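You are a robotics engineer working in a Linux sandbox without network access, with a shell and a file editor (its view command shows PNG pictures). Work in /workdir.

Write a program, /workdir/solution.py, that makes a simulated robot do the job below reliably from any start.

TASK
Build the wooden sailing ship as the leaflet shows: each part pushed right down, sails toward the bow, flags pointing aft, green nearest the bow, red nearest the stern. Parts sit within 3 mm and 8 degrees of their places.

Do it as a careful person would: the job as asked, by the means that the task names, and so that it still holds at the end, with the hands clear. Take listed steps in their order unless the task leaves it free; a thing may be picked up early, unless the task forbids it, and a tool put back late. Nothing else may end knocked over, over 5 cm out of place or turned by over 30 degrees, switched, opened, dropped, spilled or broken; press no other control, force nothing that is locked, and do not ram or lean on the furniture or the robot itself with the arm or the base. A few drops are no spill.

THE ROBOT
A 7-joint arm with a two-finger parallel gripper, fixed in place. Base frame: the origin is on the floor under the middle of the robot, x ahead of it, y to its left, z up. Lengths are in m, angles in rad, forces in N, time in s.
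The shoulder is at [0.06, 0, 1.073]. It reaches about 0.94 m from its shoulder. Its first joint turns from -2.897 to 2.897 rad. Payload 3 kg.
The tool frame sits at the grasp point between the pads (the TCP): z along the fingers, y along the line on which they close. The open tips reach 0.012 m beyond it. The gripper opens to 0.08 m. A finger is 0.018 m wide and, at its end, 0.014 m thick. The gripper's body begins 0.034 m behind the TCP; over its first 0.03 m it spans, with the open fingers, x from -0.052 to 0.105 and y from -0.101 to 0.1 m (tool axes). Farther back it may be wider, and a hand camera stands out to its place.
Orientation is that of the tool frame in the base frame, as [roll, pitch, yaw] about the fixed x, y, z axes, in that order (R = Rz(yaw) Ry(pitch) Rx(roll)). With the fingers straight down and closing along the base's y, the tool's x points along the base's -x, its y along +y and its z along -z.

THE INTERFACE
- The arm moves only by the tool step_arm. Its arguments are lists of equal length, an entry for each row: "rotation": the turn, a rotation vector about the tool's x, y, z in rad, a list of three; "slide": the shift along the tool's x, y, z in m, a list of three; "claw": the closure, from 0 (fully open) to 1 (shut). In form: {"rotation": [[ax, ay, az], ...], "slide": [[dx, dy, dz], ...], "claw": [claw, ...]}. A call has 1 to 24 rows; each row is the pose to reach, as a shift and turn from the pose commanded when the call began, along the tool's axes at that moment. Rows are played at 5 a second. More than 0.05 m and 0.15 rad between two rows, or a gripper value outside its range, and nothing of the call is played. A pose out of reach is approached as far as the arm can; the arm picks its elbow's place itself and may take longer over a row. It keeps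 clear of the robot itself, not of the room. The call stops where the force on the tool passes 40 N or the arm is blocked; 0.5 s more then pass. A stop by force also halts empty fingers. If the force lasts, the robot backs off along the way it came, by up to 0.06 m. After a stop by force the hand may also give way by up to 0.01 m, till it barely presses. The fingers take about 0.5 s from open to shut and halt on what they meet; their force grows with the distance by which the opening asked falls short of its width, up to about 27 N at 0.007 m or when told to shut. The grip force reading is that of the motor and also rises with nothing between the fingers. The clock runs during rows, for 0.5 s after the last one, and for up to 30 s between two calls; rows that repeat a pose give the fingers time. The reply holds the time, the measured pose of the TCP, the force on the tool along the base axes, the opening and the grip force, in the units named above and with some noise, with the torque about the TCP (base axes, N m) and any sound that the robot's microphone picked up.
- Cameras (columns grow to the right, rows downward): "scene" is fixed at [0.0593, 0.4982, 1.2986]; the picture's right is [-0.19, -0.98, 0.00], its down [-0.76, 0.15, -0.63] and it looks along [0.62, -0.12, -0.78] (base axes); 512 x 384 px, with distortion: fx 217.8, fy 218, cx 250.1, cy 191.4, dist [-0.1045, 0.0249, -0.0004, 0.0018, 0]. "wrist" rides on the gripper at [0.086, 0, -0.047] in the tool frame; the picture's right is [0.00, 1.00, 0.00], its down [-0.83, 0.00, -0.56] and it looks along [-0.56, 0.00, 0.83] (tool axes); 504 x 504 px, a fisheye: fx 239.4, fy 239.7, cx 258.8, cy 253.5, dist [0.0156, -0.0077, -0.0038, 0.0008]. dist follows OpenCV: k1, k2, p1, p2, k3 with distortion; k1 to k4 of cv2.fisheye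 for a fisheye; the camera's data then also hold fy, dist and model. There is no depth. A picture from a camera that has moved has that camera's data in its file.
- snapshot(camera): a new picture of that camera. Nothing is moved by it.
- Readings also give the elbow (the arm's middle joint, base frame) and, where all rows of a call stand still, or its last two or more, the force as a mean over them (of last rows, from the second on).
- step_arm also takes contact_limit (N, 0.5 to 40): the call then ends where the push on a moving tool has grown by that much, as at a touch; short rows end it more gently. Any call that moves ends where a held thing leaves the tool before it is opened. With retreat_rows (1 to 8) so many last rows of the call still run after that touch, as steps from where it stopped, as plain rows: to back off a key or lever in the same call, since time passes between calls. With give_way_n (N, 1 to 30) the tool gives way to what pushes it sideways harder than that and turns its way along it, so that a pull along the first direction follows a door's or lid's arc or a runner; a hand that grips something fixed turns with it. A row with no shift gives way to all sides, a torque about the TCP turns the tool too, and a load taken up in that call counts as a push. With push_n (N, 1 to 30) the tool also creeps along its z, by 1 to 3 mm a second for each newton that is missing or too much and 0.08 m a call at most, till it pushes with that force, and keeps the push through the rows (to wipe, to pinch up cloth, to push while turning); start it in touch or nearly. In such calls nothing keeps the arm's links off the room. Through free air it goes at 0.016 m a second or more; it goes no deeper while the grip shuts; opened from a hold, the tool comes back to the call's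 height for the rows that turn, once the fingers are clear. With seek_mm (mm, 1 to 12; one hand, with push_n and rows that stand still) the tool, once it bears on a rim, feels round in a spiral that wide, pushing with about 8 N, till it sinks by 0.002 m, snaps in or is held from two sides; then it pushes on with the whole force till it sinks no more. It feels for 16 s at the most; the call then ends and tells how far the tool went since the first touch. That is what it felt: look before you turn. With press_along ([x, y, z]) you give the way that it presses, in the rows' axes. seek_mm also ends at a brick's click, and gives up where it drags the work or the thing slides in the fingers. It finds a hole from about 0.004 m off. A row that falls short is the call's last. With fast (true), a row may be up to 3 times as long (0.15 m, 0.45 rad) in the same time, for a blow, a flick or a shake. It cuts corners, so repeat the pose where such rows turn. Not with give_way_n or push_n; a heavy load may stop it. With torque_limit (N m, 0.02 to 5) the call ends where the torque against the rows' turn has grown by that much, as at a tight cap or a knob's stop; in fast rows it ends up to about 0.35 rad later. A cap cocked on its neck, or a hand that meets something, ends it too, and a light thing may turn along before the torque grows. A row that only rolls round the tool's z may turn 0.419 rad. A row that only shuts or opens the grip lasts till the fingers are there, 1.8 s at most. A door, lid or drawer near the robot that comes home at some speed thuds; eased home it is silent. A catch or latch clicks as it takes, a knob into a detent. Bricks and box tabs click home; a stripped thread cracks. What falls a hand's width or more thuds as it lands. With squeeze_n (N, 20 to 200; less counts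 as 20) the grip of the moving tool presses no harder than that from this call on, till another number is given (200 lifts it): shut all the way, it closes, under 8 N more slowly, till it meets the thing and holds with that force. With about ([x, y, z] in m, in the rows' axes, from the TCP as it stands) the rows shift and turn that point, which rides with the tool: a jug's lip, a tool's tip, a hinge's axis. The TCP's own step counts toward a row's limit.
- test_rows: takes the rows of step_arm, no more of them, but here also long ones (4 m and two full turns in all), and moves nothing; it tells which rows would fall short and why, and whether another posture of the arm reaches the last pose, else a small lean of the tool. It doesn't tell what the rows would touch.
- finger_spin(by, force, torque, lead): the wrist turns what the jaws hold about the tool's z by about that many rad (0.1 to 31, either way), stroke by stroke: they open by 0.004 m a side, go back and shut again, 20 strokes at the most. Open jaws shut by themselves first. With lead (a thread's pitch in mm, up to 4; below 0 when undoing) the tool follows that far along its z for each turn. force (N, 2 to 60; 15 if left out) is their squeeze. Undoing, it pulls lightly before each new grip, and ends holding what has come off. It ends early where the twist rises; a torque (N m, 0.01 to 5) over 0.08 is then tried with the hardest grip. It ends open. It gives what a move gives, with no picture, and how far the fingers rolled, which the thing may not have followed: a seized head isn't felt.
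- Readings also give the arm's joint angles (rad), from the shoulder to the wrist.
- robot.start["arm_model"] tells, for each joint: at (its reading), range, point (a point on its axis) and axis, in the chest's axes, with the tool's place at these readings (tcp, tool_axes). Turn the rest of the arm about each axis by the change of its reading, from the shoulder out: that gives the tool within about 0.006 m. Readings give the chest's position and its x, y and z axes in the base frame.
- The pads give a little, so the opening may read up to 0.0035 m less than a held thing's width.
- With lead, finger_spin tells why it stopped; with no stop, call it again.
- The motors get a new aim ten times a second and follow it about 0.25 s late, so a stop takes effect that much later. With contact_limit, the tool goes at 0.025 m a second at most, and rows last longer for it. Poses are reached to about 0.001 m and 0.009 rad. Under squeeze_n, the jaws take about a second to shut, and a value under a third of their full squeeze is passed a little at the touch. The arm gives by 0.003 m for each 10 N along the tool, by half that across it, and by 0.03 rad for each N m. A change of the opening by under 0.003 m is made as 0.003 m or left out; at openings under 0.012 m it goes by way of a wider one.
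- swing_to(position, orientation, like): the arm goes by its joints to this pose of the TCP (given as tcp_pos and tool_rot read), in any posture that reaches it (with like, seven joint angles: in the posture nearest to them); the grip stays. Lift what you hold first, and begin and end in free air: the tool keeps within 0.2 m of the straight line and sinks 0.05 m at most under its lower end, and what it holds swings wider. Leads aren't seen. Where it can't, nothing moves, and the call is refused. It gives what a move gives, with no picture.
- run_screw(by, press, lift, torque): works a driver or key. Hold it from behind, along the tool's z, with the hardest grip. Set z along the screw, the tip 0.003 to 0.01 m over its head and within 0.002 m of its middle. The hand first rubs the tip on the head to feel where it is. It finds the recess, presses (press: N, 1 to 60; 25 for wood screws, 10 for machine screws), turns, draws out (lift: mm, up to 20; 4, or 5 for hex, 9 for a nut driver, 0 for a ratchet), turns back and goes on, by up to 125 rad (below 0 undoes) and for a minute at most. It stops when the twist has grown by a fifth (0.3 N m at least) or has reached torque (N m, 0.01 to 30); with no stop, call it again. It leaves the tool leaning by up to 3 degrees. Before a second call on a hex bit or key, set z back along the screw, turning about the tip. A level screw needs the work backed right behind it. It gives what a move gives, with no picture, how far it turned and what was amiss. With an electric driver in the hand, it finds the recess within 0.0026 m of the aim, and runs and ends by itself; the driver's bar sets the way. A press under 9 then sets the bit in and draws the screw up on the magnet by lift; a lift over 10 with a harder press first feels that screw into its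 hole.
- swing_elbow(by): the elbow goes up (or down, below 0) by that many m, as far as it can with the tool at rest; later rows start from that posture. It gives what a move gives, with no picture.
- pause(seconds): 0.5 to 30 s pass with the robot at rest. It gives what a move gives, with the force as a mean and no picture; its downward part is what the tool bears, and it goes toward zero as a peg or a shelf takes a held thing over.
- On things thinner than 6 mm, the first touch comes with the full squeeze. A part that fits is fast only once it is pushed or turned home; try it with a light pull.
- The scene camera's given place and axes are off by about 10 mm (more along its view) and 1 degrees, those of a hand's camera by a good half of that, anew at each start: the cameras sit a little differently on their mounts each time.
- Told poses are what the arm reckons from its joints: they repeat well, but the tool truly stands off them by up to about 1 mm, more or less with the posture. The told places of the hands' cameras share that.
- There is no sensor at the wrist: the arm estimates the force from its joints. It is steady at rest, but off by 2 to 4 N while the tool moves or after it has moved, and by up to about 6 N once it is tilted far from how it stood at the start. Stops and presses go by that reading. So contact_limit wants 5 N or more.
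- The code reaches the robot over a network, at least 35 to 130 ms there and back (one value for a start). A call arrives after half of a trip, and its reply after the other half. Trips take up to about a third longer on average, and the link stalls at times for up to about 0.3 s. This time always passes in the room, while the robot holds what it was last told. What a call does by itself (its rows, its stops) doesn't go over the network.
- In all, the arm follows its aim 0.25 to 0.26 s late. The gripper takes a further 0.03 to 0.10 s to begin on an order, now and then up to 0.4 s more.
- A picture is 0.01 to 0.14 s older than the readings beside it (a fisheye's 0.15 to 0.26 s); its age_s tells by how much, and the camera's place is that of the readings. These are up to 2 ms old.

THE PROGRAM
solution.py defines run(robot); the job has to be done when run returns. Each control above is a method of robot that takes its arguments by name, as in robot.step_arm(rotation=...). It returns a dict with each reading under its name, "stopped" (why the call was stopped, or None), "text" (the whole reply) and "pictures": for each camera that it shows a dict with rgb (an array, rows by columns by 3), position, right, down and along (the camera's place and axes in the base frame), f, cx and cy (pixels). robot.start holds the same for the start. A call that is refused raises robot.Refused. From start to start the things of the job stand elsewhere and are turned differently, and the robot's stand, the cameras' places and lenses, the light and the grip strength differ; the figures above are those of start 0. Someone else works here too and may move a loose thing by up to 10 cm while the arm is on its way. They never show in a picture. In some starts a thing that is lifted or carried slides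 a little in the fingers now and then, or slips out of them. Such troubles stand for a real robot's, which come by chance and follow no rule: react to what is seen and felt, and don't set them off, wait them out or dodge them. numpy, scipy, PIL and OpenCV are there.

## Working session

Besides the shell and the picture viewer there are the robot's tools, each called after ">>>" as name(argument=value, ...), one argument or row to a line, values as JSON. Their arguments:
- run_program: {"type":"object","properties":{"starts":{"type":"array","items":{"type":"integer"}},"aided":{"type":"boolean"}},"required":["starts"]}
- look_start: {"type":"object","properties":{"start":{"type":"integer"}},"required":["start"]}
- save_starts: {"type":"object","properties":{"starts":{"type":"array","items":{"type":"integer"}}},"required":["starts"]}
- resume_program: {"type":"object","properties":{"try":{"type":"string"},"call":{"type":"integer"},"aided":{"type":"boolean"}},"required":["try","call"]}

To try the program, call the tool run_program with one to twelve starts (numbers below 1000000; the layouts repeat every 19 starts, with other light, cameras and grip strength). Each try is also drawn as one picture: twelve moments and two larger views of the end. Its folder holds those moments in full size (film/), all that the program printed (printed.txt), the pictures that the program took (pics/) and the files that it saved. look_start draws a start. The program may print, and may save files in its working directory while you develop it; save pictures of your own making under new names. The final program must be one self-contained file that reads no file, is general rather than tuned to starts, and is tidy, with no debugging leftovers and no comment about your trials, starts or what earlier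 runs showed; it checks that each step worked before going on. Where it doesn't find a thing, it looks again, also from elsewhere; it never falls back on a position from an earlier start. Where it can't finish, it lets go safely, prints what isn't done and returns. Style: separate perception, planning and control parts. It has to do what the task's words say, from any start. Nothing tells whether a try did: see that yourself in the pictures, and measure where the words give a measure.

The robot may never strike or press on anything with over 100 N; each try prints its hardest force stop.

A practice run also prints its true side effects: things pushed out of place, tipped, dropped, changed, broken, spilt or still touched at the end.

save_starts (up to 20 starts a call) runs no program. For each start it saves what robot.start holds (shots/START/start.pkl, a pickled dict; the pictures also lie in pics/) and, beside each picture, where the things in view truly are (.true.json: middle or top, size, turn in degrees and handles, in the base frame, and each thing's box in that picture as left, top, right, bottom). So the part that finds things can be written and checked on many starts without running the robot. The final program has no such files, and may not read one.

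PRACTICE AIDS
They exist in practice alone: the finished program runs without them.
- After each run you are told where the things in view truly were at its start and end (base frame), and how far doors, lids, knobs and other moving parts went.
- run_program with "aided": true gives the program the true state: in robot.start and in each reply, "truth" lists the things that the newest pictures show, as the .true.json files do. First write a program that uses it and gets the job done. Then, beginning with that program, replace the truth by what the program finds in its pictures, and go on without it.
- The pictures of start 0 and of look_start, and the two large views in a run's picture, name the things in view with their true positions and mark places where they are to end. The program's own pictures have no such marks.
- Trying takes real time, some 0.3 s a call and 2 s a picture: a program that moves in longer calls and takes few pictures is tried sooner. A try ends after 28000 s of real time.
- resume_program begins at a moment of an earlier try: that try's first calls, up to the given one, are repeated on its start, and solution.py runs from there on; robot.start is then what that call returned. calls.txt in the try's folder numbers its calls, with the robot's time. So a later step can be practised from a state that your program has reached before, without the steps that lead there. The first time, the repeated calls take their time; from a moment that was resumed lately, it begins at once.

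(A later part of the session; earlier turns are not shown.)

```bash
cd /workdir; for s in 209 210 211 212; do echo "== $s"; grep -E "MOVE|DROP|laid|found|TROUBLE|tipped|miss|TOUCH|rolling|STOP|BLOCKED|UNSEAT|nipped|dragged|swung|SEATED|Trace|Error" runs/029_start$s/log.txt | cut -c1-170; done
```

```text
== 209
  78 c63 p31 found 23 lacking []
  78 c63 p31 MOVE small sail a-19 r0@585,168 -> None  5.2 w18 tilt 8
 147 c91 p40   laid small sail a-43 r0@504,355 0.70 [2.4 0.6 -1.5|-0.6 0.0 -0.7] T(1 0 1) y0 t43/43
 147 c91 p40 MOVE lifeboat@598,157 -> lifeboat direct 0.6 w23 tilt 18
 170 c108 p46 DROP lifeboat [597.4 170.5 836.4|166.6 54.3 21.2]
 173 c110 p46 TROUBLE dropped for practice
 190 c123 p52 found ['lifeboat@598,191'] lacking []
 190 c123 p52 MOVE lifeboat@598,191 -> lifeboat direct 1.7 w23 tilt 27
 233 c158 p63   SEATED lifeboat
 233 c158 p63 MOVE short mast@469,674 -> short mast at the bow direct 0.2 w8 tilt 0
 276 c194 p74   SEATED short mast at the bow
 276 c194 p74 MOVE long mast@424,764 -> long mast in the middle direct 1.0 w8 tilt 18
 317 c229 p85   SEATED long mast in the middle
 317 c229 p85 MOVE short mast@446,719 -> short mast at the stern direct 0.3 w8 tilt 9
 343 c247 p91 DROP short mast [463.6 690.9 915.0|-166.2 -37.7 6.3]
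 346 c249 p91 TROUBLE dropped for practice
 360 c262 p97 found ['short mast a-107 r0@522,679'] lacking []
 360 c262 p97 MOVE short mast a-107 r0@522,679 -> short mast at the stern  18.9 w40 tilt 15
 403 c275 p102 STOP stopped in row 2: the force on the tool passed its limit at 40 N (the readings are from after the stop); the commanded pose is now the measured one [5
 403 c275 p102 TROUBLE the part slipped out of the fingers
 416 c288 p108 found ['short mast a-107 r0@513,675'] lacking []
 416 c288 p108 MOVE short mast a-107 r0@513,675 -> short mast at the stern  14.5 w36 tilt 0
 462 c303 p114   swung 0.22 0.38 [0.0 0.0 -0.0|-0.0 6.2 -0.0] T(-5 15 7) y-75 t104/115
 481 c305 p115   swung 0.02 0.16 [0.0 0.0 0.0|-0.0 -6.5 -0.0] T(-13 2 3) y66 t75/81
 494 c315 p117   laid short mast a-89 r74@589,213 0.22 [0.0 11.0 5.0|14.3 11.0 -74.4] T(-8 -1 1) y-168 t90/90
 508 c327 p123 found ['short mast a0 r-89@581,212'] lacking []
 508 c327 p123 MOVE short mast a0 r-89@581,212 -> short mast at the stern  12.3 w16 tilt 0
 551 c342 p129   swung 0.85 0.93 [0.0 0.0 -0.0|0.0 -0.5 0.0] T(1 1 -1) y0 t89/89
 565 c345 p130   swung 0.81 0.85 [0.0 -0.0 -0.0|0.0 -0.5 -0.0] T(0 -0 -1) y1 t95/95
 576 c354 p132   laid short mast a90 r-75@591,204 0.67 [-1.3 0.1 1.2|-0.0 0.5 15.0] T(2 1 1) y0 t90/90
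 576 c354 p132 MOVE short mast a-179 r-89@591,204 -> short mast at the stern  13.2 w8 tilt 9
 610 c366 p137   swung -0.14 0.91 [0.0 0.0 0.0|-0.0 2.8 0.0] T(0 -0 -1) y-0 t90/93
 613 c369 p138   swung -0.34 0.98 [0.0 -0.0 0.0|-0.0 -1.7 -0.0] T(0 1 -1) y-0 t90/91
 627 c372 p139   swung 0.19 0.57 [-0.0 0.0 0.0|0.0 5.8 0.0] T(2 -0 -6) y0 t89/97
 638 c381 p141   laid short mast a-90 r-75@593,194 0.62 [0.5 -0.8 0.3|-0.1 0.3 -14.9] T(1 0 -0) y0 t90/90
 638 c381 p141 MOVE short mast a-179 r-89@593,194 -> short mast at the stern  13.8 w8 tilt 9
 669 c393 p146   swung 0.12 0.88 [0.0 0.0 0.0|-0.0 2.2 0.0] T(1 -1 -1) y-0 t92/92
 698 c409 p150   laid short mast a-90 r-74@607,201 0.63 [6.7 -0.8 0.9|-0.2 -0.1 -15.0] T(1 -1 -0) y1 t90/90
 698 c409 p150 MOVE short mast a180 r-89@607,201 -> short mast at the stern  14.7 w8 tilt 9
 733 c421 p155   swung 0.15 0.72 [0.0 0.0 0.0|-0.0 2.0 0.0] T(1 -1 -1) y-104 t93/92
 737 c424 p156   swung 0.39 0.86 [0.0 0.0 -0.0|-0.0 0.5 0.0] T(2 -1 -0) y-103 t93/93
 761 c437 p159   laid short mast a-90 r-3@604,201 0.55 [3.6 -0.8 0.9|-0.4 -0.1 -86.5] T(1 -1 0) y175 t90/90
 761 c437 p159 MOVE short mast a-90 r0@604,201 -> short mast at the stern  15.7 w8 tilt 9
 784 c441 p161 MOVE short mast a179 r-89@604,201 -> short mast at the stern  15.7 w8 tilt 9
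 807 c445 p163 MOVE short mast a90 r0@604,201 -> short mast at the stern  15.8 w8 tilt 9
 842 c460 p169   swung 0.03 0.86 [-0.0 0.0 0.0|0.0 -1.5 0.0] T(1 -1 -0) y-4 t90/91
 850 c463 p170   swung 0.04 0.72 [-0.0 0.0 0.0|-0.0 -1.8 -0.0] T(1 -1 -0) y4 t89/89
 862 c473 p172   laid short mast a90 r-30@599,200 0.67 [-0.8 1.5 0.2|0.6 0.5 -30.8] T(2 -0 0) y-179 t90/90
 862 c473 p172 MOVE short mast a90 r0@599,200 -> short mast at the stern  16.7 w8 tilt 9
 892 c485 p177   swung 0.06 0.88 [0.0 0.0 0.0|-0.0 2.2 0.0] T(1 -0 1) y-83 t91/93
 895 c488 p178   swung 0.33 0.85 [0.0 0.0 0.0|-0.0 0.8 0.0] T(1 -1 2) y-83 t91/93
 905 c491 p179   swung 0.27 0.81 [0.0 0.0 0.0|0.0 0.7 0.0] T(1 -1 2) y-97 t90/92
 918 c501 p181   laid short mast a90 r75@594,202 0.63 [-1.2 6.0 1.7|0.3 0.0 75.1] T(1 -2 -0) y0 t90/90
 918 c501 p181 MOVE short mast a-179 r89@594,202 -> short mast at the stern  17.9 w8 tilt 0
 949 c513 p186   swung 0.68 0.75 [0.0 0.0 0.0|0.0 1.0 -0.0] T(0 -1 1) y1 t93/91
 953 c516 p187   swung 0.67 0.70 [0.0 0.0 0.0|-0.0 2.8 0.0] T(1 -1 -2) y-0 t93/96
 962 c519 p188   swung 0.66 0.69 [-0.0 0.0 -0.0|-0.0 2.2 -0.0] T(1 -1 -2) y-0 t88/90
 974 c529 p190   laid short mast a89 r75@600,199 0.60 [0.4 1.3 -0.7|-0.0 -0.2 -14.9] T(1 1 -1) y0 t90/90
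 974 c529 p190 MOVE short mast a0 r89@600,199 -> short mast at the stern  18.7 w8 tilt 9
1002 c534 p192 MOVE short mast a0 r89@600,199 -> short mast at the stern  18.7 w8 tilt 0
1038 c547 p197   swung 0.31 0.90 [0.0 0.0 -0.0|0.0 3.5 -0.0] T(1 2 -2) y0 t93/93
1041 c550 p198   swung 0.81 0.86 [0.0 0.0 0.0|0.0 0.5 -0.0] T(1 1 -2) y1 t93/94
1063 c563 p201   laid short mast a90 r75@591,196 0.71 [-0.9 0.1 3.2|0.0 0.2 -14.9] T(2 -0 1) y0 t90/90
1063 c563 p201 MOVE topmast@474,235 -> None  16.6 w8 tilt 0
1095 c577 p206 STOP stopped in row 4: the held thing left the tool; the commanded pose is now the measured one [473.2 235.8 859.2|-100.2 149.2 0.5]
1095 c577 p206 TROUBLE the part slipped out of the fingers
1108 c589 p212 found ['topmast a-98 r0@399,267'] lacking []
1108 c589 p212 MOVE green flag@523,271 -> None  13.7 w15 tilt 0
1164 c617 p221   laid green flag@357,421 0.77 [-0.9 0.1 0.1|0.0 0.0 -0.0] 
1164 c617 p221 MOVE red flag@614,309 -> None  11.0 w15 tilt 9
1211 c645 p230   laid red flag@554,164 0.84 [0.0 0.4 0.3|0.0 0.1 0.1] T(1 -1 -0) y-0 t0/0
1211 c645 p230 MOVE small sail a-43 r0@504,355 -> None  9.5 w18 tilt 2
1256 c672 p239   laid small sail a-28 r-2@377,479 0.48 [2.0 -0.3 -2.1|-2.6 14.8 -0.1] T(-1 4 3) y1 t43/28
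1268 c684 p245 found ['small sail a-43 r0@376,482'] lacking []
1268 c684 p245 MOVE short mast a-179 r89@591,196 -> short mast at the stern direct 4.3 w8 tilt 45
1289 c696 p250   swung 0.68 0.96 [-0.0 0.0 0.0|-0.0 0.5 0.0] T(1 0 1) y-0 t91/90
1311 c715 p255   swung -0.17 0.77 [0.0 0.0 0.0|0.0 1.8 0.0] T(-1 -1 0) y1 t3/2
1319 c723 p256   swung -0.18 0.79 [0.0 0.0 0.0|0.0 1.5 -0.0] T(-1 -2 1) y1 t3/1
1335 c739 p260   swung 0.11 0.78 [-0.0 0.0 0.0|-0.0 0.7 0.0] T(-1 -2 2) y1 t3/1
1343 c747 p261   swung -0.14 0.75 [0.0 0.0 -0.0|-0.0 1.3 -0.0] T(-1 -3 2) y1 t4/1
1363 c764 p265   swung 0.67 0.79 [0.0 0.0 0.0|0.0 0.5 -0.0] T(-1 0 1) y1 t1/1
1378 c777 p267   SEATED short mast at the stern
1378 c777 p267 MOVE large sail@278,610 -> large sail at the bow direct 1.3 w18 tilt 0
1426 c814 p278   SEATED large sail at the bow
1426 c814 p278 MOVE large sail@233,642 -> large sail in the middle direct 1.3 w18 tilt 0
1471 c850 p289   SEATED large sail in the middle
1471 c850 p289 MOVE large sail@324,579 -> large sail at the stern direct 1.3 w18 tilt 0
1512 c886 p300   SEATED large sail at the stern
1512 c886 p300 MOVE topmast@796,197 -> topmast at the bow direct 0.2 w8 tilt 0
1555 c922 p311   SEATED topmast at the bow
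1555 c922 p311 MOVE topmast@710,179 -> topmast in the middle direct 0.2 w8 tilt 0
1596 c958 p322   SEATED topmast in the middle
1596 c958 p322 MOVE cabin@363,340 -> None  13.6 w58 tilt 0
1658 c987 p331   laid cabin@527,243 0.74 [1.5 -0.7 -0.6|-0.0 0.1 -0.1] T(1 1 1) y0 t0/0
1658 c987 p331 MOVE topmast a-98 r0@399,267 -> topmast at the stern  7.8 w22 tilt 45
1685 c1002 p337   swung 0.84 0.95 [0.0 -0.0 0.0|-0.0 3.5 -0.0] T(0 1 0) y-68 t97/101
1699 c1006 p338   swung -0.31 0.59 [0.0 -0.0 -0.0|0.0 7.3 -0.0] T(-1 1 0) y22 t7/18
1715 c1016 p340   laid topmast@594,200 0.70 [-4.9 0.0 -0.1|-0.1 0.0 15.5] T(2 1 -0) y7 t0/0
1715 c1016 p340 MOVE topmast@594,200 -> topmast at the stern direct 0.2 w8 tilt 0
1740 c1034 p346 DROP topmast [608.7 263.2 886.7|-100.5 -145.3 5.7]
1743 c1036 p346 TROUBLE dropped for practice
1757 c1048 p352 found ['topmast a98 r0@544,298'] lacking []
1757 c1048 p352 MOVE cabin@527,243 -> None  12.7 w58 tilt 0
1832 c1084 p364   laid cabin@642,213 0.61 [-0.4 0.6 -0.5|-0.0 0.0 -0.2] T(1 -1 1) y0 t0/0
== 210
  82 c65 p32 found 23 lacking []
  82 c65 p32 MOVE lifeboat@447,303 -> lifeboat direct 2.9 w23 tilt 27
 156 c101 p43   SEATED lifeboat
 156 c101 p43 MOVE short mast@135,785 -> short mast at the bow direct 0.2 w8 tilt 0
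 181 c118 p49 DROP short mast [202.8 715.7 940.0|163.7 -66.5 -15.4]
 184 c120 p49 TROUBLE dropped for practice
 195 c132 p55 found ['short mast a-89 r0@235,754'] lacking []
 195 c132 p55 MOVE short mast@99,819 -> short mast at the bow direct 0.6 w8 tilt 18
 241 c167 p66   SEATED short mast at the bow
 241 c167 p66 MOVE long mast@63,854 -> long mast in the middle direct 1.1 w8 tilt 27
 286 c203 p77   SEATED long mast in the middle
 286 c203 p77 MOVE short mast a-89 r0@235,754 -> short mast at the stern  14.9 w8 tilt 10
 354 c223 p84   swung 0.65 0.66 [0.0 -0.0 0.0|-0.0 -6.3 -0.0] T?
 379 c228 p86   swung 0.59 0.67 [0.0 0.0 0.0|0.0 0.5 0.0] T?
 390 c237 p88   laid short mast a-89 r14@161,451 0.69 [1.1 -2.0 -2.0|0.1 0.1 -15.0] T?
 390 c237 p88 MOVE short mast a-89 r0@161,451 -> short mast at the stern direct 5.6 w8 tilt 45
 445 c277 p99   swung 0.05 0.72 [-0.0 0.0 0.0|0.0 0.7 0.0] T?
 453 c285 p100   swung 0.27 0.79 [0.0 0.0 0.0|0.0 0.5 -0.0] T?
 461 c293 p101   swung 0.51 0.79 [0.0 0.0 0.0|0.0 0.5 -0.0] T?
 469 c301 p102   swung 0.46 0.77 [0.0 -0.0 0.0|-0.0 0.5 0.0] T?
 476 c309 p103   swung 0.48 0.76 [0.0 0.0 0.0|0.0 0.5 -0.0] T?
 502 c333 p108   swung 0.52 0.74 [0.0 0.0 0.0|0.0 0.5 -0.0] T?
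 510 c341 p109   swung 0.33 0.75 [-0.0 0.0 0.0|0.0 0.5 0.0] T?
 549 c380 p113 TROUBLE the part does not go in
 573 c393 p116   laid short mast a-90 r-4@164,461 0.73 [1.6 2.4 -0.2|0.2 -0.1 4.2] T?
 573 c393 p116 MOVE short mast a-90 r0@164,461 -> short mast at the stern direct 8.2 w8 tilt 45
 632 c433 p127   swung 0.10 0.75 [0.0 0.0 0.0|0.0 0.5 0.0] T?
 640 c441 p128   swung 0.02 0.75 [-0.0 0.0 0.0|0.0 0.8 0.0] T?
 648 c449 p129   swung 0.35 0.67 [-0.0 0.0 -0.0|0.0 0.5 -0.0] T?
 655 c457 p130   swung 0.31 0.77 [-0.0 0.0 0.0|-0.0 0.5 -0.0] T?
 663 c465 p131   swung 0.43 0.84 [-0.0 0.0 0.0|0.0 0.5 0.0] T?
 681 c481 p135   swung -0.17 0.86 [0.0 -0.0 0.0|0.0 1.2 0.0] T?
 706 c505 p140   swung -0.01 0.61 [0.0 0.0 0.0|-0.0 0.8 -0.0] T?
 730 c529 p143   swung 0.30 0.32 [0.0 0.0 0.0|0.0 0.5 -0.0] T?
 746 c543 p145   SEATED short mast at the stern
 746 c543 p145 MOVE large sail@31,611 -> large sail at the bow direct 1.3 w18 tilt 0
 795 c580 p156   SEATED large sail at the bow
 795 c580 p156 MOVE large sail@-11,647 -> large sail in the middle direct 1.3 w18 tilt 0
 838 c616 p167   SEATED large sail in the middle
 838 c616 p167 MOVE large sail a-165 r8@-8,710 -> large sail at the stern  7.3 w6 tilt 17
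 884 c644 p177   rolling [-0.0 -1.3 -1.0|0.2 0.0 -0.2] [-1.0, -0.6, 2.0] tilt 39 T?
 905 c667 p185   laid large sail a-64 r-2@112,411 0.49 [-4.5 -0.8 -11.7|0.1 -13.6 3.3] T(-1 -2 8) y-4 t48/64
 917 c679 p191 found ['large sail a-48 r-2@113,410'] lacking []
 917 c679 p191 MOVE large sail a-48 r-2@113,410 -> large sail at the stern direct 2.9 w18 tilt 30
 966 c715 p202   SEATED large sail at the stern
 966 c715 p202 MOVE topmast@650,345 -> topmast at the bow direct 0.2 w8 tilt 0
1006 c750 p213   SEATED topmast at the bow
1006 c750 p213 MOVE topmast@566,336 -> topmast in the middle direct 0.2 w8 tilt 0
1047 c785 p224   SEATED topmast in the middle
1047 c785 p224 MOVE topmast@345,412 -> topmast at the stern direct 1.4 w8 tilt 27
1093 c822 p235   SEATED topmast at the stern
== 211
  80 c66 p32 found 23 lacking []
  80 c66 p32 MOVE lifeboat@371,381 -> lifeboat  9.2 w48 tilt 13
 132 c84 p38 DROP lifeboat [387.5 405.2 855.2|-167.4 0.5 -1.2]
 134 c86 p38 TROUBLE dropped for practice
 148 c98 p44 found ['lifeboat a2 r-79@355,470'] lacking []
 148 c98 p44 MOVE lifeboat a2 r-79@355,470 -> lifeboat  31.1 w47 tilt 30
 186 c103 p46 MOVE lifeboat a5 r-76@356,471 -> lifeboat  31.7 w48 tilt 30
 262 c133 p55   laid lifeboat a9 r-77@330,373 0.53 [2.2 -1.6 3.4|-4.9 1.5 1.8] T(-1 -0 -1) y180 t79/78
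 262 c133 p55 MOVE lifeboat a9 r-77@330,373 -> lifeboat  26.8 w25 tilt 0
 316 c161 p64   laid lifeboat a7 r-78@350,355 0.66 [-0.5 -1.8 2.5|-5.4 1.6 1.1] T(-1 0 -0) y180 t79/78
 316 c161 p64 MOVE green flag@282,375 -> None  26.0 w15 tilt 0
 366 c190 p73   laid green flag@195,500 0.71 [-0.3 0.3 0.7|-0.0 -0.0 -0.6] 
 366 c190 p73 MOVE lifeboat a7 r-78@350,355 -> lifeboat  23.3 w24 tilt 45
 418 c217 p82   laid lifeboat a5 r-80@516,269 0.74 [-6.8 -3.5 -1.4|-7.2 7.4 -0.9] T(-1 1 -1) y180 t79/80
 418 c217 p82 MOVE lifeboat a5 r-80@516,269 -> lifeboat  29.6 w29 tilt 15
 472 c244 p91   laid lifeboat a4 r-79@512,274 0.71 [-1.0 -2.8 2.1|-6.8 2.0 0.4] T(-1 -0 -1) y180 t79/80
 472 c244 p91 MOVE lifeboat a4 r-79@512,274 -> lifeboat  29.9 w24 tilt 0
 525 c271 p100   laid lifeboat a-4 r-79@512,275 0.64 [0.4 -2.0 2.2|-6.6 -2.0 -0.3] T(-1 -1 -0) y180 t79/80
 525 c271 p100 MOVE lifeboat a-4 r-79@512,275 -> lifeboat  31.0 w24 tilt 0
 572 c297 p109   laid lifeboat a0 r-79@510,274 0.64 [-0.1 -1.4 3.2|-7.0 -2.0 0.4] T(-1 -0 -0) y180 t79/80
 572 c297 p109 MOVE lifeboat a0 r-79@510,274 -> lifeboat  31.9 w23 tilt 0
 617 c324 p118   laid lifeboat a-5 r-78@511,275 0.65 [0.1 -2.4 2.7|-6.0 -1.8 -0.7] T(-1 0 -1) y-180 t79/79
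 617 c324 p118 MOVE lifeboat a-5 r-78@511,275 -> lifeboat  33.0 w24 tilt 0
 662 c350 p127   laid lifeboat a-3 r-79@511,275 0.67 [0.4 -2.4 2.7|-6.5 -2.3 -0.2] T(-1 0 -1) y180 t79/79
 662 c350 p127 MOVE lifeboat a-3 r-79@511,275 -> lifeboat  34.0 w24 tilt 0
 711 c378 p136   laid lifeboat a-6 r-79@506,268 0.64 [0.5 -2.3 3.0|-6.6 -1.5 -0.8] T(-1 0 -1) y180 t79/80
 711 c378 p136 MOVE lifeboat a-6 r-79@506,268 -> lifeboat  35.4 w39 tilt 0
 751 c395 p142 STOP stopped in row 8: the held thing left the tool; the commanded pose is now the measured one [506.9 268.7 823.9|19.6 178.2 -1.1]
 751 c395 p142 TROUBLE the part slipped out of the fingers
 763 c407 p148 found ['lifeboat@498,252'] lacking []
 763 c407 p148 MOVE lifeboat@498,252 -> lifeboat direct 3.3 w23 tilt 27
 806 c442 p159   SEATED lifeboat
 806 c442 p159 MOVE short mast@245,720 -> short mast at the bow direct 0.3 w8 tilt 0
 835 c458 p165 DROP short mast [296.5 656.4 942.8|-148.9 100.6 8.4]
 837 c460 p165 TROUBLE dropped for practice
 848 c472 p171 found ['short mast a0 r-89@243,645'] lacking []
 848 c472 p171 MOVE short mast@226,766 -> short mast at the bow direct 0.7 w8 tilt 18
 898 c508 p182   SEATED short mast at the bow
 898 c508 p182 MOVE long mast@207,812 -> long mast in the middle direct 0.6 w8 tilt 9
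 939 c543 p193   SEATED long mast in the middle
 939 c543 p193 MOVE large sail@132,605 -> None  26.6 w22 tilt 15
1008 c570 p202   laid large sail a-50 r0@334,418 0.51 [8.6 -0.6 -10.0|-0.1 -0.1 -0.1] T?
1008 c570 p202 MOVE short mast a0 r-89@243,645 -> short mast at the stern  21.2 w16 tilt 15
1055 c585 p208   swung -0.20 0.16 [0.0 0.0 0.0|0.0 4.2 -0.0] T?
1067 c587 p208 STOP stopped in row 12: the held thing left the tool; the commanded pose is now the measured one [241.1 561.2 852.7|-135.2 118.0 0.3]
1067 c587 p208 TROUBLE the part slipped out of the fingers
1085 c605 p217 found ['short mast a-89 r0@165,678'] lacking []
1085 c605 p217 MOVE large sail@100,650 -> None  23.5 w22 tilt 15
1160 c632 p226   laid large sail a-50 r0@353,699 0.66 [7.2 -1.2 -7.4|0.3 -0.1 0.2] T(2 -1 -0) y-0 t51/51
1160 c632 p226 MOVE large sail@69,695 -> None  21.6 w22 tilt 15
1242 c662 p236   laid large sail a-50 r0@557,289 0.24 [7.7 -1.0 -9.8|-3.7 -0.0 -3.0] T(2 5 1) y3 t51/51
1260 c675 p242 found ['large sail a-50 r0@559,292'] lacking []
1260 c675 p242 MOVE short mast a-89 r0@165,678 -> short mast at the stern  13.9 w31 tilt 15
1290 c681 p244 MOVE short mast a-179 r-89@165,676 -> short mast at the stern  13.8 w31 tilt 15
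1323 c696 p250   swung 0.11 0.53 [-0.0 0.0 -0.0|-0.0 -5.5 0.0] T?
1342 c700 p251   swung 0.11 0.51 [-0.0 -0.0 0.0|0.0 -6.8 0.0] T(-7 -0 -2) y-10 t97/90
1352 c703 p252   swung 0.06 0.53 [0.0 -0.0 0.0|0.0 -6.3 -0.0] T(-7 -1 -2) y-11 t97/90
1363 c713 p254   laid short mast a-90 r-45@330,345 0.64 [-3.3 -0.7 -4.3|-0.6 0.9 -45.0] T(-2 0 0) y-0 t90/90
1363 c713 p254 MOVE short mast a-179 r-89@330,345 -> short mast at the stern  13.2 w12 tilt 0
1385 c717 p256 MOVE short mast a-179 r-89@330,345 -> short mast at the stern  13.2 w12 tilt 0
1418 c732 p262   swung 0.27 0.93 [0.0 -0.0 0.0|-0.0 -2.0 -0.0] T(1 -1 -1) y0 t90/89
1444 c746 p265   laid short mast a-91 r-57@305,344 0.72 [1.2 -0.1 -1.4|-0.4 -0.6 -33.0] T?
1444 c746 p265 MOVE short mast a179 r-89@305,344 -> short mast at the stern  13.5 w8 tilt 0
1501 c775 p274   laid short mast a90 r-34@333,339 0.79 [-3.7 -1.4 -0.9|-0.3 0.8 55.9] T?
1501 c775 p274 MOVE short mast a90 r0@333,339 -> short mast at the stern direct 5.2 w8 tilt 46
1547 c803 p283   laid short mast a89 r-26@300,334 0.75 [0.4 2.4 -2.1|-0.7 -1.1 -26.1] T?
1547 c803 p283 MOVE short mast a89 r0@300,334 -> short mast at the stern direct 3.8 w8 tilt 44
1559 c815 p288   swung -0.27 0.95 [0.0 -0.0 -0.0|0.0 6.3 0.0] T?
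1561 c816 p288 STOP stopped in row 6: the held thing left the tool; the commanded pose is now the measured one [261.3 310.6 776.6|-151.0 -41.1 -62.5]
1561 c816 p288 TROUBLE the part slipped out of the fingers
1577 c830 p294 found ['short mast a0 r-89@303,328'] lacking []
1577 c830 p294 MOVE short mast a0 r-89@303,328 -> short mast at the stern direct 5.9 w8 tilt 45
1592 c835 p296 MOVE short mast a0 r-89@304,328 -> short mast at the stern  15.7 w11 tilt 0
1643 c853 p303   swung 0.13 0.86 [0.0 0.0 0.0|0.0 0.5 -0.0] T?
1655 c863 p305   laid short mast a90 r-74@333,343 0.77 [-1.4 -0.5 -1.3|0.0 0.6 15.0] T?
1655 c863 p305 MOVE short mast a-179 r-89@333,343 -> short mast at the stern direct 5.4 w8 tilt 45
1676 c876 p310   swung 0.22 0.94 [0.0 0.0 -0.0|-0.0 4.0 0.0] T(-0 1 -1) y1 t91/94
1706 c901 p316   SEATED short mast at the stern
== 212
  82 c66 p32 found 23 lacking []
  82 c66 p32 MOVE large sail@505,432 -> None  15.6 w26 tilt 15
 147 c84 p38 STOP stopped in row 20: the held thing left the tool; the commanded pose is now the measured one [768.1 -29.6 822.6|-72.9 -129.1 -23.3]
 147 c84 p38 TROUBLE the part slipped out of the fingers
 159 c96 p44 found ['large sail a-151 r-14@722,-5'] lacking ['topmast']
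 159 c96 p44 found [] lacking ['topmast']
 183 c108 p50 found [] lacking ['topmast']
 183 c108 p50 found [] lacking ['topmast']
 183 c108 p50 MOVE short mast@628,440 -> None  19.5 w8 tilt 36
 232 c124 p58 found [] lacking ['mast rack', 'rack of the large sails', 'short mast', 'long mast', 'large sail', 'topmast']
 232 c124 p58 found [] lacking ['mast rack', 'rack of the large sails', 'short mast', 'long mast', 'large sail', 'topmast']
 273 c136 p64 found [] lacking ['mast rack', 'rack of the large sails', 'short mast', 'long mast', 'large sail', 'topmast']
 306 c148 p70 found [] lacking ['mast rack', 'rack of the large sails', 'short mast', 'long mast', 'large sail', 'topmast']
 334 c160 p76 found [] lacking ['mast rack', 'rack of the large sails', 'short mast', 'long mast', 'large sail', 'topmast']
 334 c160 p76 MOVE lifeboat@569,371 -> lifeboat  6.1 w35 tilt 30
 406 c188 p85   laid lifeboat@461,192 0.73 [0.3 0.0 0.7|-0.0 0.0 0.8] T(-0 0 -1) y-179 t0/0
 406 c188 p85 MOVE lifeboat@461,192 -> lifeboat direct 0.2 w23 tilt 0
 444 c223 p96   SEATED lifeboat
 494 c265 p117 found [] lacking ['mast rack', 'rack of the large sails', 'short mast', 'long mast', 'large sail', 'topmast']
 494 c265 p117 MOVE small sail a-42 r0@423,-226 -> None  4.9 w18 tilt 11
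 563 c294 p126   laid small sail a-42 r0@508,445 0.71 [-0.8 0.7 0.9|-0.2 0.1 -0.2] T?
 581 c307 p132 found [] lacking ['mast rack', 'rack of the large sails', 'short mast', 'long mast', 'large sail', 'topmast']
 581 c307 p132 MOVE large sail a-50 r0@468,601 -> None  5.8 w18 tilt 15
 640 c336 p141   laid large sail a-50 r0@593,500 0.74 [0.3 -0.5 0.6|0.2 0.0 0.3] T(2 1 0) y-0 t51/51
 651 c348 p147 found [] lacking ['mast rack', 'rack of the large sails', 'short mast', 'long mast', 'large sail', 'topmast']
 651 c348 p147 MOVE small sail a-43 r0@447,-67 -> None  8.2 w18 tilt 20
 711 c376 p156   laid small sail a-43 r0@598,-224 0.78 [2.5 0.1 -1.4|0.2 0.0 0.2] T(-0 2 1) y-0 t43/43
 728 c389 p162 found [] lacking ['mast rack', 'rack of the large sails', 'short mast', 'long mast', 'large sail', 'topmast']
 786 c431 p183 found [] lacking ['mast rack', 'rack of the large sails', 'short mast', 'long mast', 'large sail', 'topmast']
 856 c473 p204 found [] lacking ['mast rack', 'rack of the large sails', 'short mast', 'long mast', 'large sail', 'topmast']
 924 c515 p225 found [] lacking ['mast rack', 'rack of the large sails', 'short mast', 'long mast', 'large sail', 'topmast']
 995 c557 p246 found [] lacking ['mast rack', 'rack of the large sails', 'short mast', 'long mast', 'large sail', 'topmast']
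1064 c599 p267 found [] lacking ['mast rack', 'rack of the large sails', 'short mast', 'long mast', 'large sail', 'topmast']
1137 c641 p288 found [] lacking ['mast rack', 'rack of the large sails', 'short mast', 'long mast', 'large sail', 'topmast']
```

```bash
cd /workdir && head -60 runs/029_start212/log.txt | cut -c1-260; ls runs/029_start212 runs/029_start212/film
```

```text
   0 c0 p0 /workdir/runs/029_start212 2 True
  34 c23 p11 hull 0.89 [648.5 177.8 740.1|-0.0 -0.0 -90.1] [-1.7 0.0 13.0|-0.6 0.2 -0.1]
  82 c66 p32 found 23 lacking []
  82 c66 p32 checkpoint cpu 54 mem 243/395
  82 c66 p32 MOVE large sail@505,432 -> None  15.6 w26 tilt 15
 120 c71 p34   seen 0.87 [-0.0 -0.5 -0.4|-0.0 -0.1 0.1] T?
 123 c74 p35   again 0.84 [0.1 0.1 -0.0|0.0 -0.1 -0.0]
 126 c77 p36   again 0.82 [0.2 -0.0 0.2|-0.1 -0.0 0.0]
 128 c79 p37   pinch 0.77 open 17.6 2 [0.3 0.2 -0.3|2.9 0.6 8.8]
 132 c82 p38   held 0.94 square [0.2 -0.3 -0.5|3.1 0.4 8.8] T?
 147 c84 p38 STOP stopped in row 20: the held thing left the tool; the commanded pose is now the measured one [768.1 -29.6 822.6|-72.9 -129.1 -23.3]
 147 c84 p38 TROUBLE the part slipped out of the fingers
 147 c84 p38 checkpoint cpu 112 mem 240/395
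 147 c84 p38 search [ 0.7681 -0.0296  0.8226]
 159 c96 p44   audit topmast@738,93 0.04 4 0.15
 159 c96 p44 found ['large sail a-151 r-14@722,-5'] lacking ['topmast']
 159 c96 p44 found [] lacking ['topmast']
 159 c96 p44 checkpoint cpu 126 mem 249/395
 159 c96 p44 search [0.73823148 0.09266732 0.78351456]
 183 c108 p50 found [] lacking ['topmast']
 183 c108 p50 found [] lacking ['topmast']
 183 c108 p50 checkpoint cpu 138 mem 249/395
 183 c108 p50 MOVE short mast@628,440 -> None  19.5 w8 tilt 36
 219 c112 p52   seen 0.00 [1.6 1.1 0.3|0.1 0.0 -0.3] T?
 219 c112 p52 checkpoint cpu 170 mem 249/395
 219 c112 p52 search [0.62825818 0.44042926 0.80250396]
 232 c124 p58   audit long mast@629,540 0.00 2 0.18
 232 c124 p58   audit short mast@629,490 0.00 3 0.17
 232 c124 p58   audit large sail a-43 r5@448,525 0.00 4 0.20
 232 c124 p58   audit mast rack@629,490 0.00 4 0.22
 232 c124 p58   audit rack of the large sails@506,485 0.00 4 0.17
 232 c124 p58 found [] lacking ['mast rack', 'rack of the large sails', 'short mast', 'long mast', 'large sail', 'topmast']
 232 c124 p58 found [] lacking ['mast rack', 'rack of the large sails', 'short mast', 'long mast', 'large sail', 'topmast']
 232 c124 p58 checkpoint cpu 215 mem 270/395
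 232 c124 p58 search [0.50564655 0.48483265 0.77445262]
 273 c136 p64 found [] lacking ['mast rack', 'rack of the large sails', 'short mast', 'long mast', 'large sail', 'topmast']
 273 c136 p64 search [0.44815816 0.52488191 0.75669195]
 306 c148 p70 found [] lacking ['mast rack', 'rack of the large sails', 'short mast', 'long mast', 'large sail', 'topmast']
 306 c148 p70 search [0.62905859 0.54007091 0.81242365]
 334 c160 p76 found [] lacking ['mast rack', 'rack of the large sails', 'short mast', 'long mast', 'large sail', 'topmast']
 334 c160 p76 checkpoint cpu 281 mem 230/395
 334 c160 p76 MOVE lifeboat@569,371 -> lifeboat  6.1 w35 tilt 30
 368 c164 p78   seen 0.75 [0.2 0.3 0.3|0.0 -0.0 0.2] T(-0 1 -1) y180 t0/0
 373 c167 p79   again 0.69 [-0.1 -0.2 0.6|-0.0 0.0 -0.0]
 376 c170 p80   again 0.68 [-0.1 0.1 -0.1|0.0 -0.1 -0.1]
 378 c172 p81   pinch 0.20 open 21.4 3 [-1.8 1.7 2.6|9.8 -4.3 -15.9]
 381 c175 p82   held 0.92 askew [-0.9 1.5 2.0|10.3 -4.2 -15.8] T(0 3 4) y-179 t1/4
 406 c188 p85   laid lifeboat@461,192 0.73 [0.3 0.0 0.7|-0.0 0.0 0.8] T(-0 0 -1) y-179 t0/0
 406 c188 p85 checkpoint cpu 298 mem 232/395
 406 c188 p85 MOVE lifeboat@461,192 -> lifeboat direct 0.2 w23 tilt 0
 410 c192 p87   seen 0.70 [-0.2 -0.1 -0.4|-0.0 0.0 0.2] T(0 0 -1) y-180 t0/0
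 414 c195 p88   again 0.71 [0.1 -0.1 0.2|-0.0 -0.1 0.2]
 417 c198 p89   again 0.66 [0.1 0.0 0.1|0.0 -0.1 0.0]
 419 c200 p90   pinch 0.93 open 21.1 1 [-0.0 0.4 0.0|-0.2 0.0 0.2]
 422 c203 p91   held 0.94 square [0.3 0.3 -0.7|0.0 0.2 -0.1] T(0 1 -0) y-180 t0/0
 428 c208 p93   base 0.87 [-0.0 -0.1 0.2|-0.1 0.0 -0.0] held 0.87 T(1 1 -1) y-180 t0/0
 431 c211 p94   base 0.77 [0.0 0.1 0.1|0.0 0.0 0.0] held 0.84 T(-0 2 -0) y180 t0/0
 435 c215 p94   press 6 short 0.7 [ 0.8 -0.1] [-0.5  0.3] [ 0.5 -0.8] [ 0.3 -0.4] [-0.7, -0.1, 0.3]
 437 c216 p94   press 14 short 0.4 [ 0.4 -0.3] [-1.6, -0.8, 0.6]
 444 c223 p96   SEATED lifeboat
runs/029_start212:
calls.txt
film
film.png
log.txt
pics
printed.txt
solution.py
state.pkl

runs/029_start212/film:
00_0s.png
01_29s.png
02_58s.png
03_82s.png
04_150s.png
05_230s.png
06_325s.png
07_434s.png
08_556s.png
09_711s.png
10_954s.png
11_1169s.png
```

View /workdir/runs/029_start212/film.png

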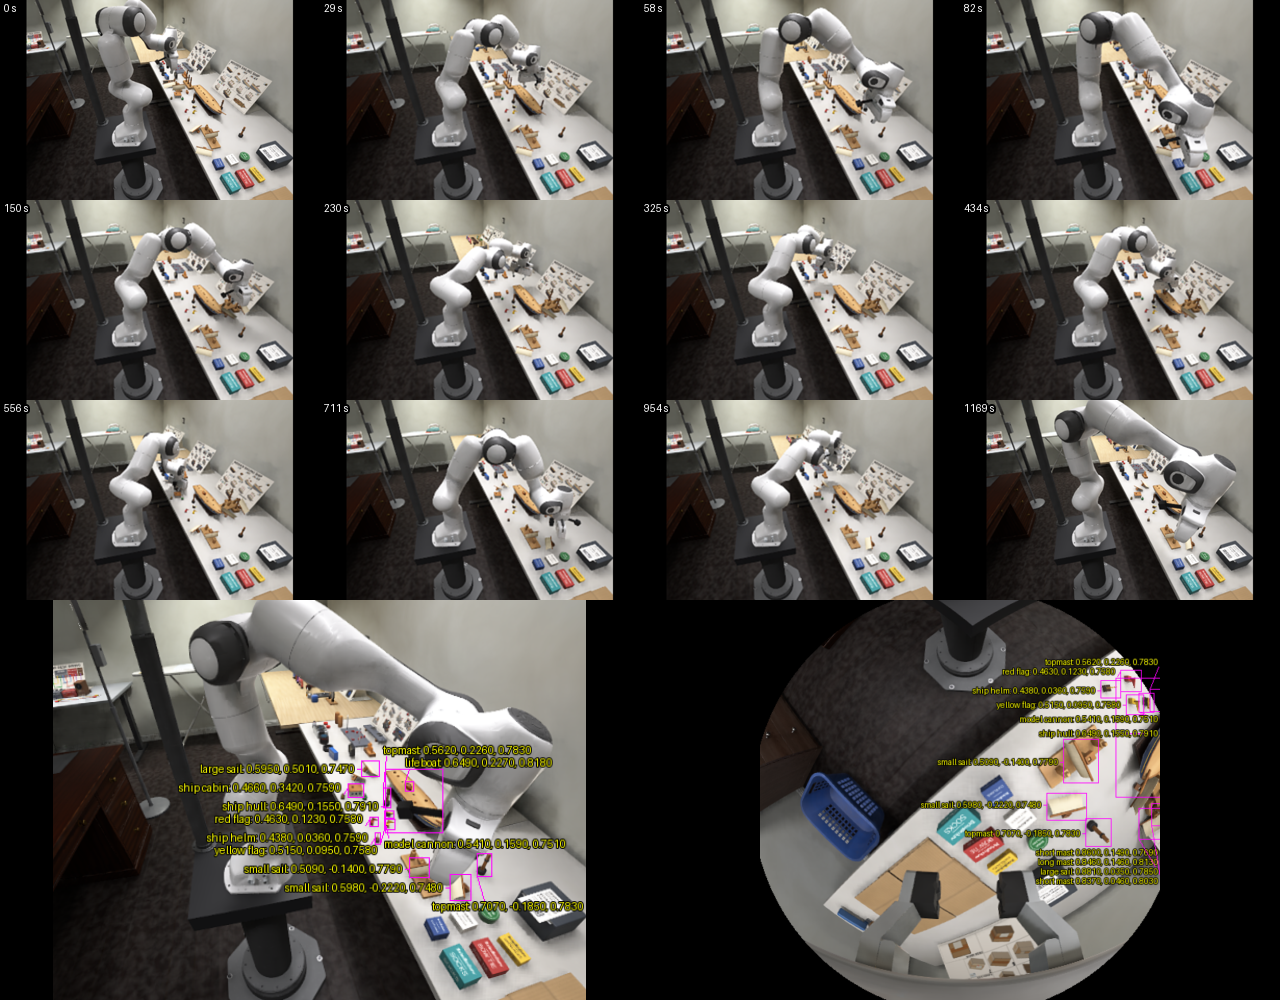

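```bash
cd /workdir && sed -n 66,90p runs/029_start212/calls.txt | cut -c1-300; ls runs/029_start212/pics | sed -n 60,90p; cat src/k_look.py
```

```text
66 82.2 s snapshot
67 116.8 s step_arm
68 117.8 s step_arm
69 117.9 s snapshot
70 119.5 s step_arm
71 119.6 s snapshot
72 122.0 s step_arm
73 122.8 s step_arm
74 122.9 s snapshot
75 125.1 s step_arm
76 126.1 s step_arm
77 126.2 s snapshot
78 128.1 s step_arm
79 128.2 s snapshot
80 130.1 s step_arm
81 131.5 s step_arm
82 131.6 s snapshot
83 142.8 s step_arm
84 147.4 s step_arm
85 150.4 s step_arm
86 150.5 s snapshot
87 152.5 s step_arm
88 152.6 s snapshot
89 154.2 s step_arm
90 154.3 s snapshot
068_wrist.png
071_wrist.json
071_wrist.png
073_wrist.json
073_wrist.png
075_wrist.json
075_wrist.png
078_wrist.json
078_wrist.png
082_wrist.json
082_wrist.png
084_wrist.json
084_wrist.png
087_wrist.json
087_wrist.png
091_wrist.json
091_wrist.png
093_wrist.json
093_wrist.png
096_wrist.json
096_wrist.png
102_wrist.json
102_wrist.png
104_wrist.json
104_wrist.png
106_wrist.json
106_wrist.png
108_wrist.json
108_wrist.png
110_wrist.json
110_wrist.png


# =============================================================================
# Control: going places and looking
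# =============================================================================

class Scout:
    """Takes the hand over the things on the bench, and keeps the scene up to date with what the camera shows."""

    def __init__(self, arm, kin, scene):
        self.arm, self.kin, self.scene = arm, kin, scene
        self.rng = np.random.default_rng(0)
        self.hold = None
        self.suspects = []  # places near which a thing has gone missing

    def travel(self, goal):
        """Takes the hand to the goal, or as near above it as is safe; tells whether that is within reach."""
        arm, obstacles = self.arm, self.scene.obstacles(more=self.scene.as_seated(self.scene.ever_filled))
        for _ in range(3):
            poses = route(self.kin, obstacles, arm.aim, arm.joints, goal, self.hold and self.hold.body())
            if poses is None:
                return False
            try:
                if gap(poses[0], arm.aim)[0] > 2 * MM:
                    arm.move(poses[0])
                if self.kin.elbow_sag(arm.joints) > 0.02:
                    log("  elbow", arm.joints)  #DBG
                    arm.raise_elbow()
                arm.follow(poses, arm.FAST)
                return True
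            except FellShort:
                log("  untangle", arm.joints)  #DBG
                arm.raise_elbow()
        return False

    def look(self):
        view = self.arm.look()
        if self.hold:
            self.hold.follow(view)
        return view

    def tour(self, goals):
        return [self.look() for goal in goals if self.travel(goal)]

    def camera_at(self, eye, yaw, dip):
        """The tool's pose in which the camera is at the eye and looks toward yaw, down by dip."""
        along, right = level(yaw) * np.cos(dip) - EZ * np.sin(dip), level(yaw + np.pi / 2)
        return pose(np.array([right, np.cross(along, right), along]).T, eye) @ inverse(self.arm.mount)

    def within_reach(self, eye, reach=0.68):
        outward = (eye - self.kin.shoulder) * (1, 1, 0)
        return eye - unit(outward) * max(0, np.linalg.norm(outward) - reach)

    def both_sides(self, tool):
        """Views from either side of a pose of the tool, or from the pose itself where those are out of reach."""
        side = 0.04 * unit(tool[:3, 1] * (1, 1, 0))
        side *= np.sign((self.arm.tool[:3, 3] - tool[:3, 3]) @ side) or 1
        views = self.tour([shifted(tool, side), shifted(tool, -side)])
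        return views if len(views) == 2 else views + self.tour([tool])

    def aimed_at(self, centre, eye, yaw):
        """The tool's pose for a view of the centre from the eye, or from as near to there as the arm reaches."""
        eyes = [self.within_reach(eye, reach) for reach in np.arange(0.72, 0.45, -0.03)]
        dips = [np.arctan2(eye[2] - BENCH_Z, (centre - eye) @ level(yaw)) for eye in eyes]
        tools = [self.camera_at(eye, yaw, np.clip(dip, 48 * DEG, 80 * DEG)) for eye, dip in zip(eyes, dips)]
        return tools[self.kin.solve(tools, margin=0.2)[1].argmax()]

    def around(self, centre, height=0.21):
        """Views of a place from all sides."""
        yaw = heading(centre - self.kin.shoulder)
        places = [(-0.14, 0), (-0.05, 0.12), (0.08, 0.08), (0, 0), (0.08, -0.08), (-0.05, -0.12)]
        return self.tour(self.aimed_at(centre, (*centre[:2], BENCH_Z + height) + turn(EZ * yaw) @ (x, y, 0), yaw) for x, y in places)

    def overview(self, angles):
        """Views from high above, in these directions from the robot."""
        angles = sorted(angles, reverse=heading(self.arm.tool[:3, 3]) > np.mean(angles))
        return self.tour(self.camera_at(0.42 * level(angle) + 1.13 * EZ, angle, 68 * DEG) for angle in angles)

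    def find_ship(self):
        """Finds the bench and the hull, and from the hull how the camera sits on the hand."""
        scene = self.scene
        for angles in ((0, 40, 80), (100, 60, 20, -20), (-40, 10, 50, 120)):
            views = self.overview(np.multiply(angles, DEG))
            scene.bench = find_bench(views, self.rng)
            scene.hull = find_hull(views, scene.bench, self.rng)
            if scene.hull:
                along, across, _ = apply(inverse(scene.bench), scene.hull.pose[:3, 3])
                scene.fixtures = [Thing(LEAFLET, scene.bench @ pose(None, (along + x, across + 0.11, 0))) for x in (-0.2, 0.2)]
                View.mount_error = np.eye(4)
                support = calibrate_on(scene.hull, self.tour(self.hull_viewpoints()), self.rng)
                log("hull %.2f" % support, show(scene.hull.pose), show(View.mount_error))  #DBG
                if support > 0.6:
                    return
        raise Stuck("the hull was not found")

    def hull_viewpoints(self):
        for yaw, dip, x in ((-90, 65, -0.03), (-45, 75, 0.02), (0, 56, -0.03), (0, 80, 0.04), (45, 75, -0.07), (90, 65, 0), (135, 60, 0), (180, 55, 0)):
            yaw, dip = heading(self.scene.bench[:3, 1]) + yaw * DEG, dip * DEG
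            eye = apply(self.scene.hull.pose, (x, 0, 0.076)) - 0.19 * (level(yaw) * np.cos(dip) - EZ * np.sin(dip))
            yield self.camera_at(eye, yaw, dip)

    def sweep(self, shift=0.0):
        """Views of the whole work place, in three rows along the bench."""
        bench = self.scene.bench
        middle, facing = apply(inverse(bench), self.scene.hull.middle)[0], heading(bench[:3, 1])
        places = middle + shift + np.linspace(0.48, -0.48, 7) * (np.sign(apply(inverse(bench), self.arm.tool[:3, 3])[0] - middle) or 1)
        goals = []
        for across, height, dip in ((0.26, 0.28, 66), (0.11, 0.28, 66), (-0.04, 0.23, 56)):
            for eye in (self.within_reach(apply(bench, (along, across, height))) for along in places):
                goals.append(self.camera_at(eye, facing + np.clip(heading(eye) - facing, -0.5, 0.5) / 2, dip * DEG))
            places = places[::-1]
        return self.tour(goals)

    def survey(self):
        """Finds everything on the bench."""
        scene = self.scene
        self.find_ship()
        views = self.sweep()
        self.follow_ship(nearest_views(views, scene.hull.middle, 4))
        leaflet = find_leaflet(views, scene.bench, scene.hull, self.rng)
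        scene.fixtures = [leaflet] if leaflet else scene.fixtures
        volume = self.discover(views, apply(scene.bench, (apply(inverse(scene.bench), scene.hull.middle)[0], 0.26, 0)), (0.66, 0.33))
        scene.clutter = find_clutter(volume, scene.things)

    def discover(self, views, centre, reach, on_deck=False):
        """Looks for the things that are lacking, so far to either side of the centre, along and across the bench."""
        scene = self.scene
        middle = apply(inverse(scene.bench), centre)[:2]
        low, high = np.maximum(middle - reach, (-9, -0.066)), np.maximum(middle + reach, (-9, 0.1))
        volume = Volume(scene.bench, (*low, 0), (*high, 0.3 if on_deck else 0.15), views, [] if on_deck else scene.ship)
        for thing in scene.things:
            volume.erase(thing)
        found = find_things(volume, scene.lacking(), views, scene.things, self.rng)
        for thing in found:
            if thing.kind in PARTS:
                thing.pose = squared(thing.kind, refitted(thing, nearest_views(views, thing.middle, 6), scene.things + found).pose)
        scene.add(found)
        log("found", [desc(t) for t in found] if len(found) < 5 else len(found), "lacking", [k.name for k in scene.lacking()])  #DBG
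        return volume

    def search(self, centre):
        """Looks round a place for what has been moved or has fallen."""
        log("search", centre)  #DBG
        views = self.around(centre)
        self.audit(views, centre)
        if np.linalg.norm((self.scene.hull.middle - centre)[:2]) < 0.3 and self.follow_ship(views):
            self.audit_seats(views)
        self.suspects = [place for place in self.suspects if np.linalg.norm((place - centre)[:2]) > 0.06]
        for on_deck in (False, True):
            if self.scene.lacking() and (not on_deck or self.scene.hull.clearance(np.array([[*centre[:2], BENCH_Z + 0.05]]))[0] < 0.12):
                self.discover(views, centre, (0.18, 0.18), on_deck)

    def search_suspects(self):
        for _ in range(len(self.suspects)):
            if self.suspects:
                self.search(self.suspects.pop())

    def search_everywhere(self):
        scene = self.scene
        views = self.sweep(self.rng.uniform(-0.08, 0.08))
        self.audit(views, scene.hull.middle, np.inf)
        self.follow_ship(nearest_views(views, scene.hull.middle, 4))
        self.audit_seats(views)
        self.discover(views, apply(scene.bench, (apply(inverse(scene.bench), scene.hull.middle)[0], 0.26, 0)), (0.7, 0.33))

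    def lose(self, thing):
        self.scene.remove(thing)
        self.suspects.append(thing.middle)

    def screens(self, view, thing):
        """Whatever may hide the thing in the view."""
        return [other for other in self.scene.things if other is not thing] + ([self.hold.body(view.tool)] if self.hold else [])

    def clear_views(self, thing, views, share=0.7):
        return [view for view in nearest_views(views, thing.middle, 4) if np.linalg.norm(view.eye - thing.middle) < 0.33
                and share_in_view(thing, view, neighbours(thing, self.screens(view, thing), 0.12)) > share]

    def sighting(self, thing, views, spread=(2 * MM,) * 3 + (0.05,) * 3, reaches=(5, 3, 2)):
        """The thing as the views show it near where it is believed to be."""
        return settle(Thing(thing.kind, thing.pose), views, self.screens(views[-1], thing), reaches, spread)

    def audit(self, views, centre, reach=0.22):
        """Checks that the things near a place are still where they were; tells whether they all are."""
        present = np.linalg.norm((self.scene.hull.middle - centre)[:2]) > reach + 0.1 or self.follow_ship(views, False)
        for thing in self.scene.loose + self.scene.fixtures:
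            if thing.kind is not LEAFLET and np.linalg.norm((thing.middle - centre)[:2]) < reach and (clear := self.clear_views(thing, views)):
                merit = self.sighting(thing, clear).merit
                if merit < 0.35: log("  audit", desc(thing), "%.2f" % merit, len(clear), "%.2f" % np.linalg.norm(clear[0].eye - thing.middle))  #DBG
                if merit < 0.15:
                    self.lose(thing)
                    present = False
        return present

    def sits(self, part, views):
        """Whether the views agree with a part of the ship being in its place."""
        seen = self.sighting(part, views)
        apart, angle = gap(seen.pose, part.pose)
        log("  sits", desc(part), "%.2f" % seen.merit, len(views), show(inverse(part.pose) @ seen.pose), off_truth(part))  #DBG
        return seen.merit > 0.13 and (seen.merit < 0.5 or apart < 7 * MM and angle < 12 * DEG)

    def audit_seats(self, views):
        """Checks which seats are filled, as far as the views show them. What bears a part that sits must sit too."""
        scene, bearing, seats = self.scene, set(), list(itertools.chain(*STEPS))
        for seat in filter(scene.seated.get, seats[::-1]):
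            part = scene.seated[seat]
            clear = [] if seat in bearing else self.clear_views(part, views)
            if seat in bearing or len(clear) > 1 and self.sits(part, clear):
                bearing.add(seat.base)
            elif len(clear) > 1:
                log("UNSEAT", seat.name)  #DBG
                scene.unseat(seat)
                self.suspects.append(part.middle)
        for seat in seats:
            if seat not in scene.seated and scene.lacking()[seat.kind] and (seat.base is None or seat.base in scene.seated):
                for part in (Thing(seat.kind, scene.hull.pose @ T) for T in seat.poses):
                    least = 0.35 if seat in scene.ever_filled else 0.55
                    if (clear := self.clear_views(part, views, 0.4)) and self.sighting(part, clear).merit > least and self.sits(part, clear):
                        scene.fill(seat, part)
                        break

    def follow_ship(self, views, closely=True):
        """Tells whether the ship is still where it was, and finds it anew if not. Close views also refine its pose."""
        scene = self.scene
        views = [view for view in views if share_in_view(scene.hull, view, []) > 0.4]
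        if not views:
            return True
        hull = self.sighting(scene.hull, views, (2 * MM,) * 3 + (0.02,) * 3)
        apart, angle = gap(hull.pose, scene.hull.pose)
        if hull.merit < 0.45 or apart > 2 * MM: log("  hull %.2f" % hull.merit, closely, show(inverse(scene.hull.pose) @ hull.pose))  #DBG
        if hull.merit < 0.3 or apart > 6 * MM:
            return self.find_ship_again()
        if closely:
            scene.move_ship(hull.pose)
        return True

    def find_ship_again(self):
        """Looks for the ship from high above; tells whether it has stayed where it was."""
        scene, before = self.scene, self.scene.hull.pose
        views = self.overview(heading(scene.hull.middle) + np.array([-25, 0, 25]) * DEG)
        rough = find_hull(views, scene.bench, self.rng, before)
        tried = []
        for start in [before] + [rough.pose] * bool(rough):
            for _ in range(2):
                scene.move_ship(start)
                tried.append(self.sighting(scene.hull, views, (0.01,) * 3 + (0.05,) * 3, (8, 5, 3, 2)))
                start = tried[-1].pose
        hull = max(tried, key=lambda thing: thing.merit)
        log("  hull again", ["%.2f" % t.merit for t in tried], show(inverse(before) @ hull.pose))  #DBG
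        scene.move_ship(hull.pose if hull.merit > 0.35 else before)
        if hull.merit <= 0.35:
            raise Trouble("the hull is not to be seen")
        apart, angle = gap(hull.pose, before)
        return apart < 6 * MM and angle < 2 * DEG
```

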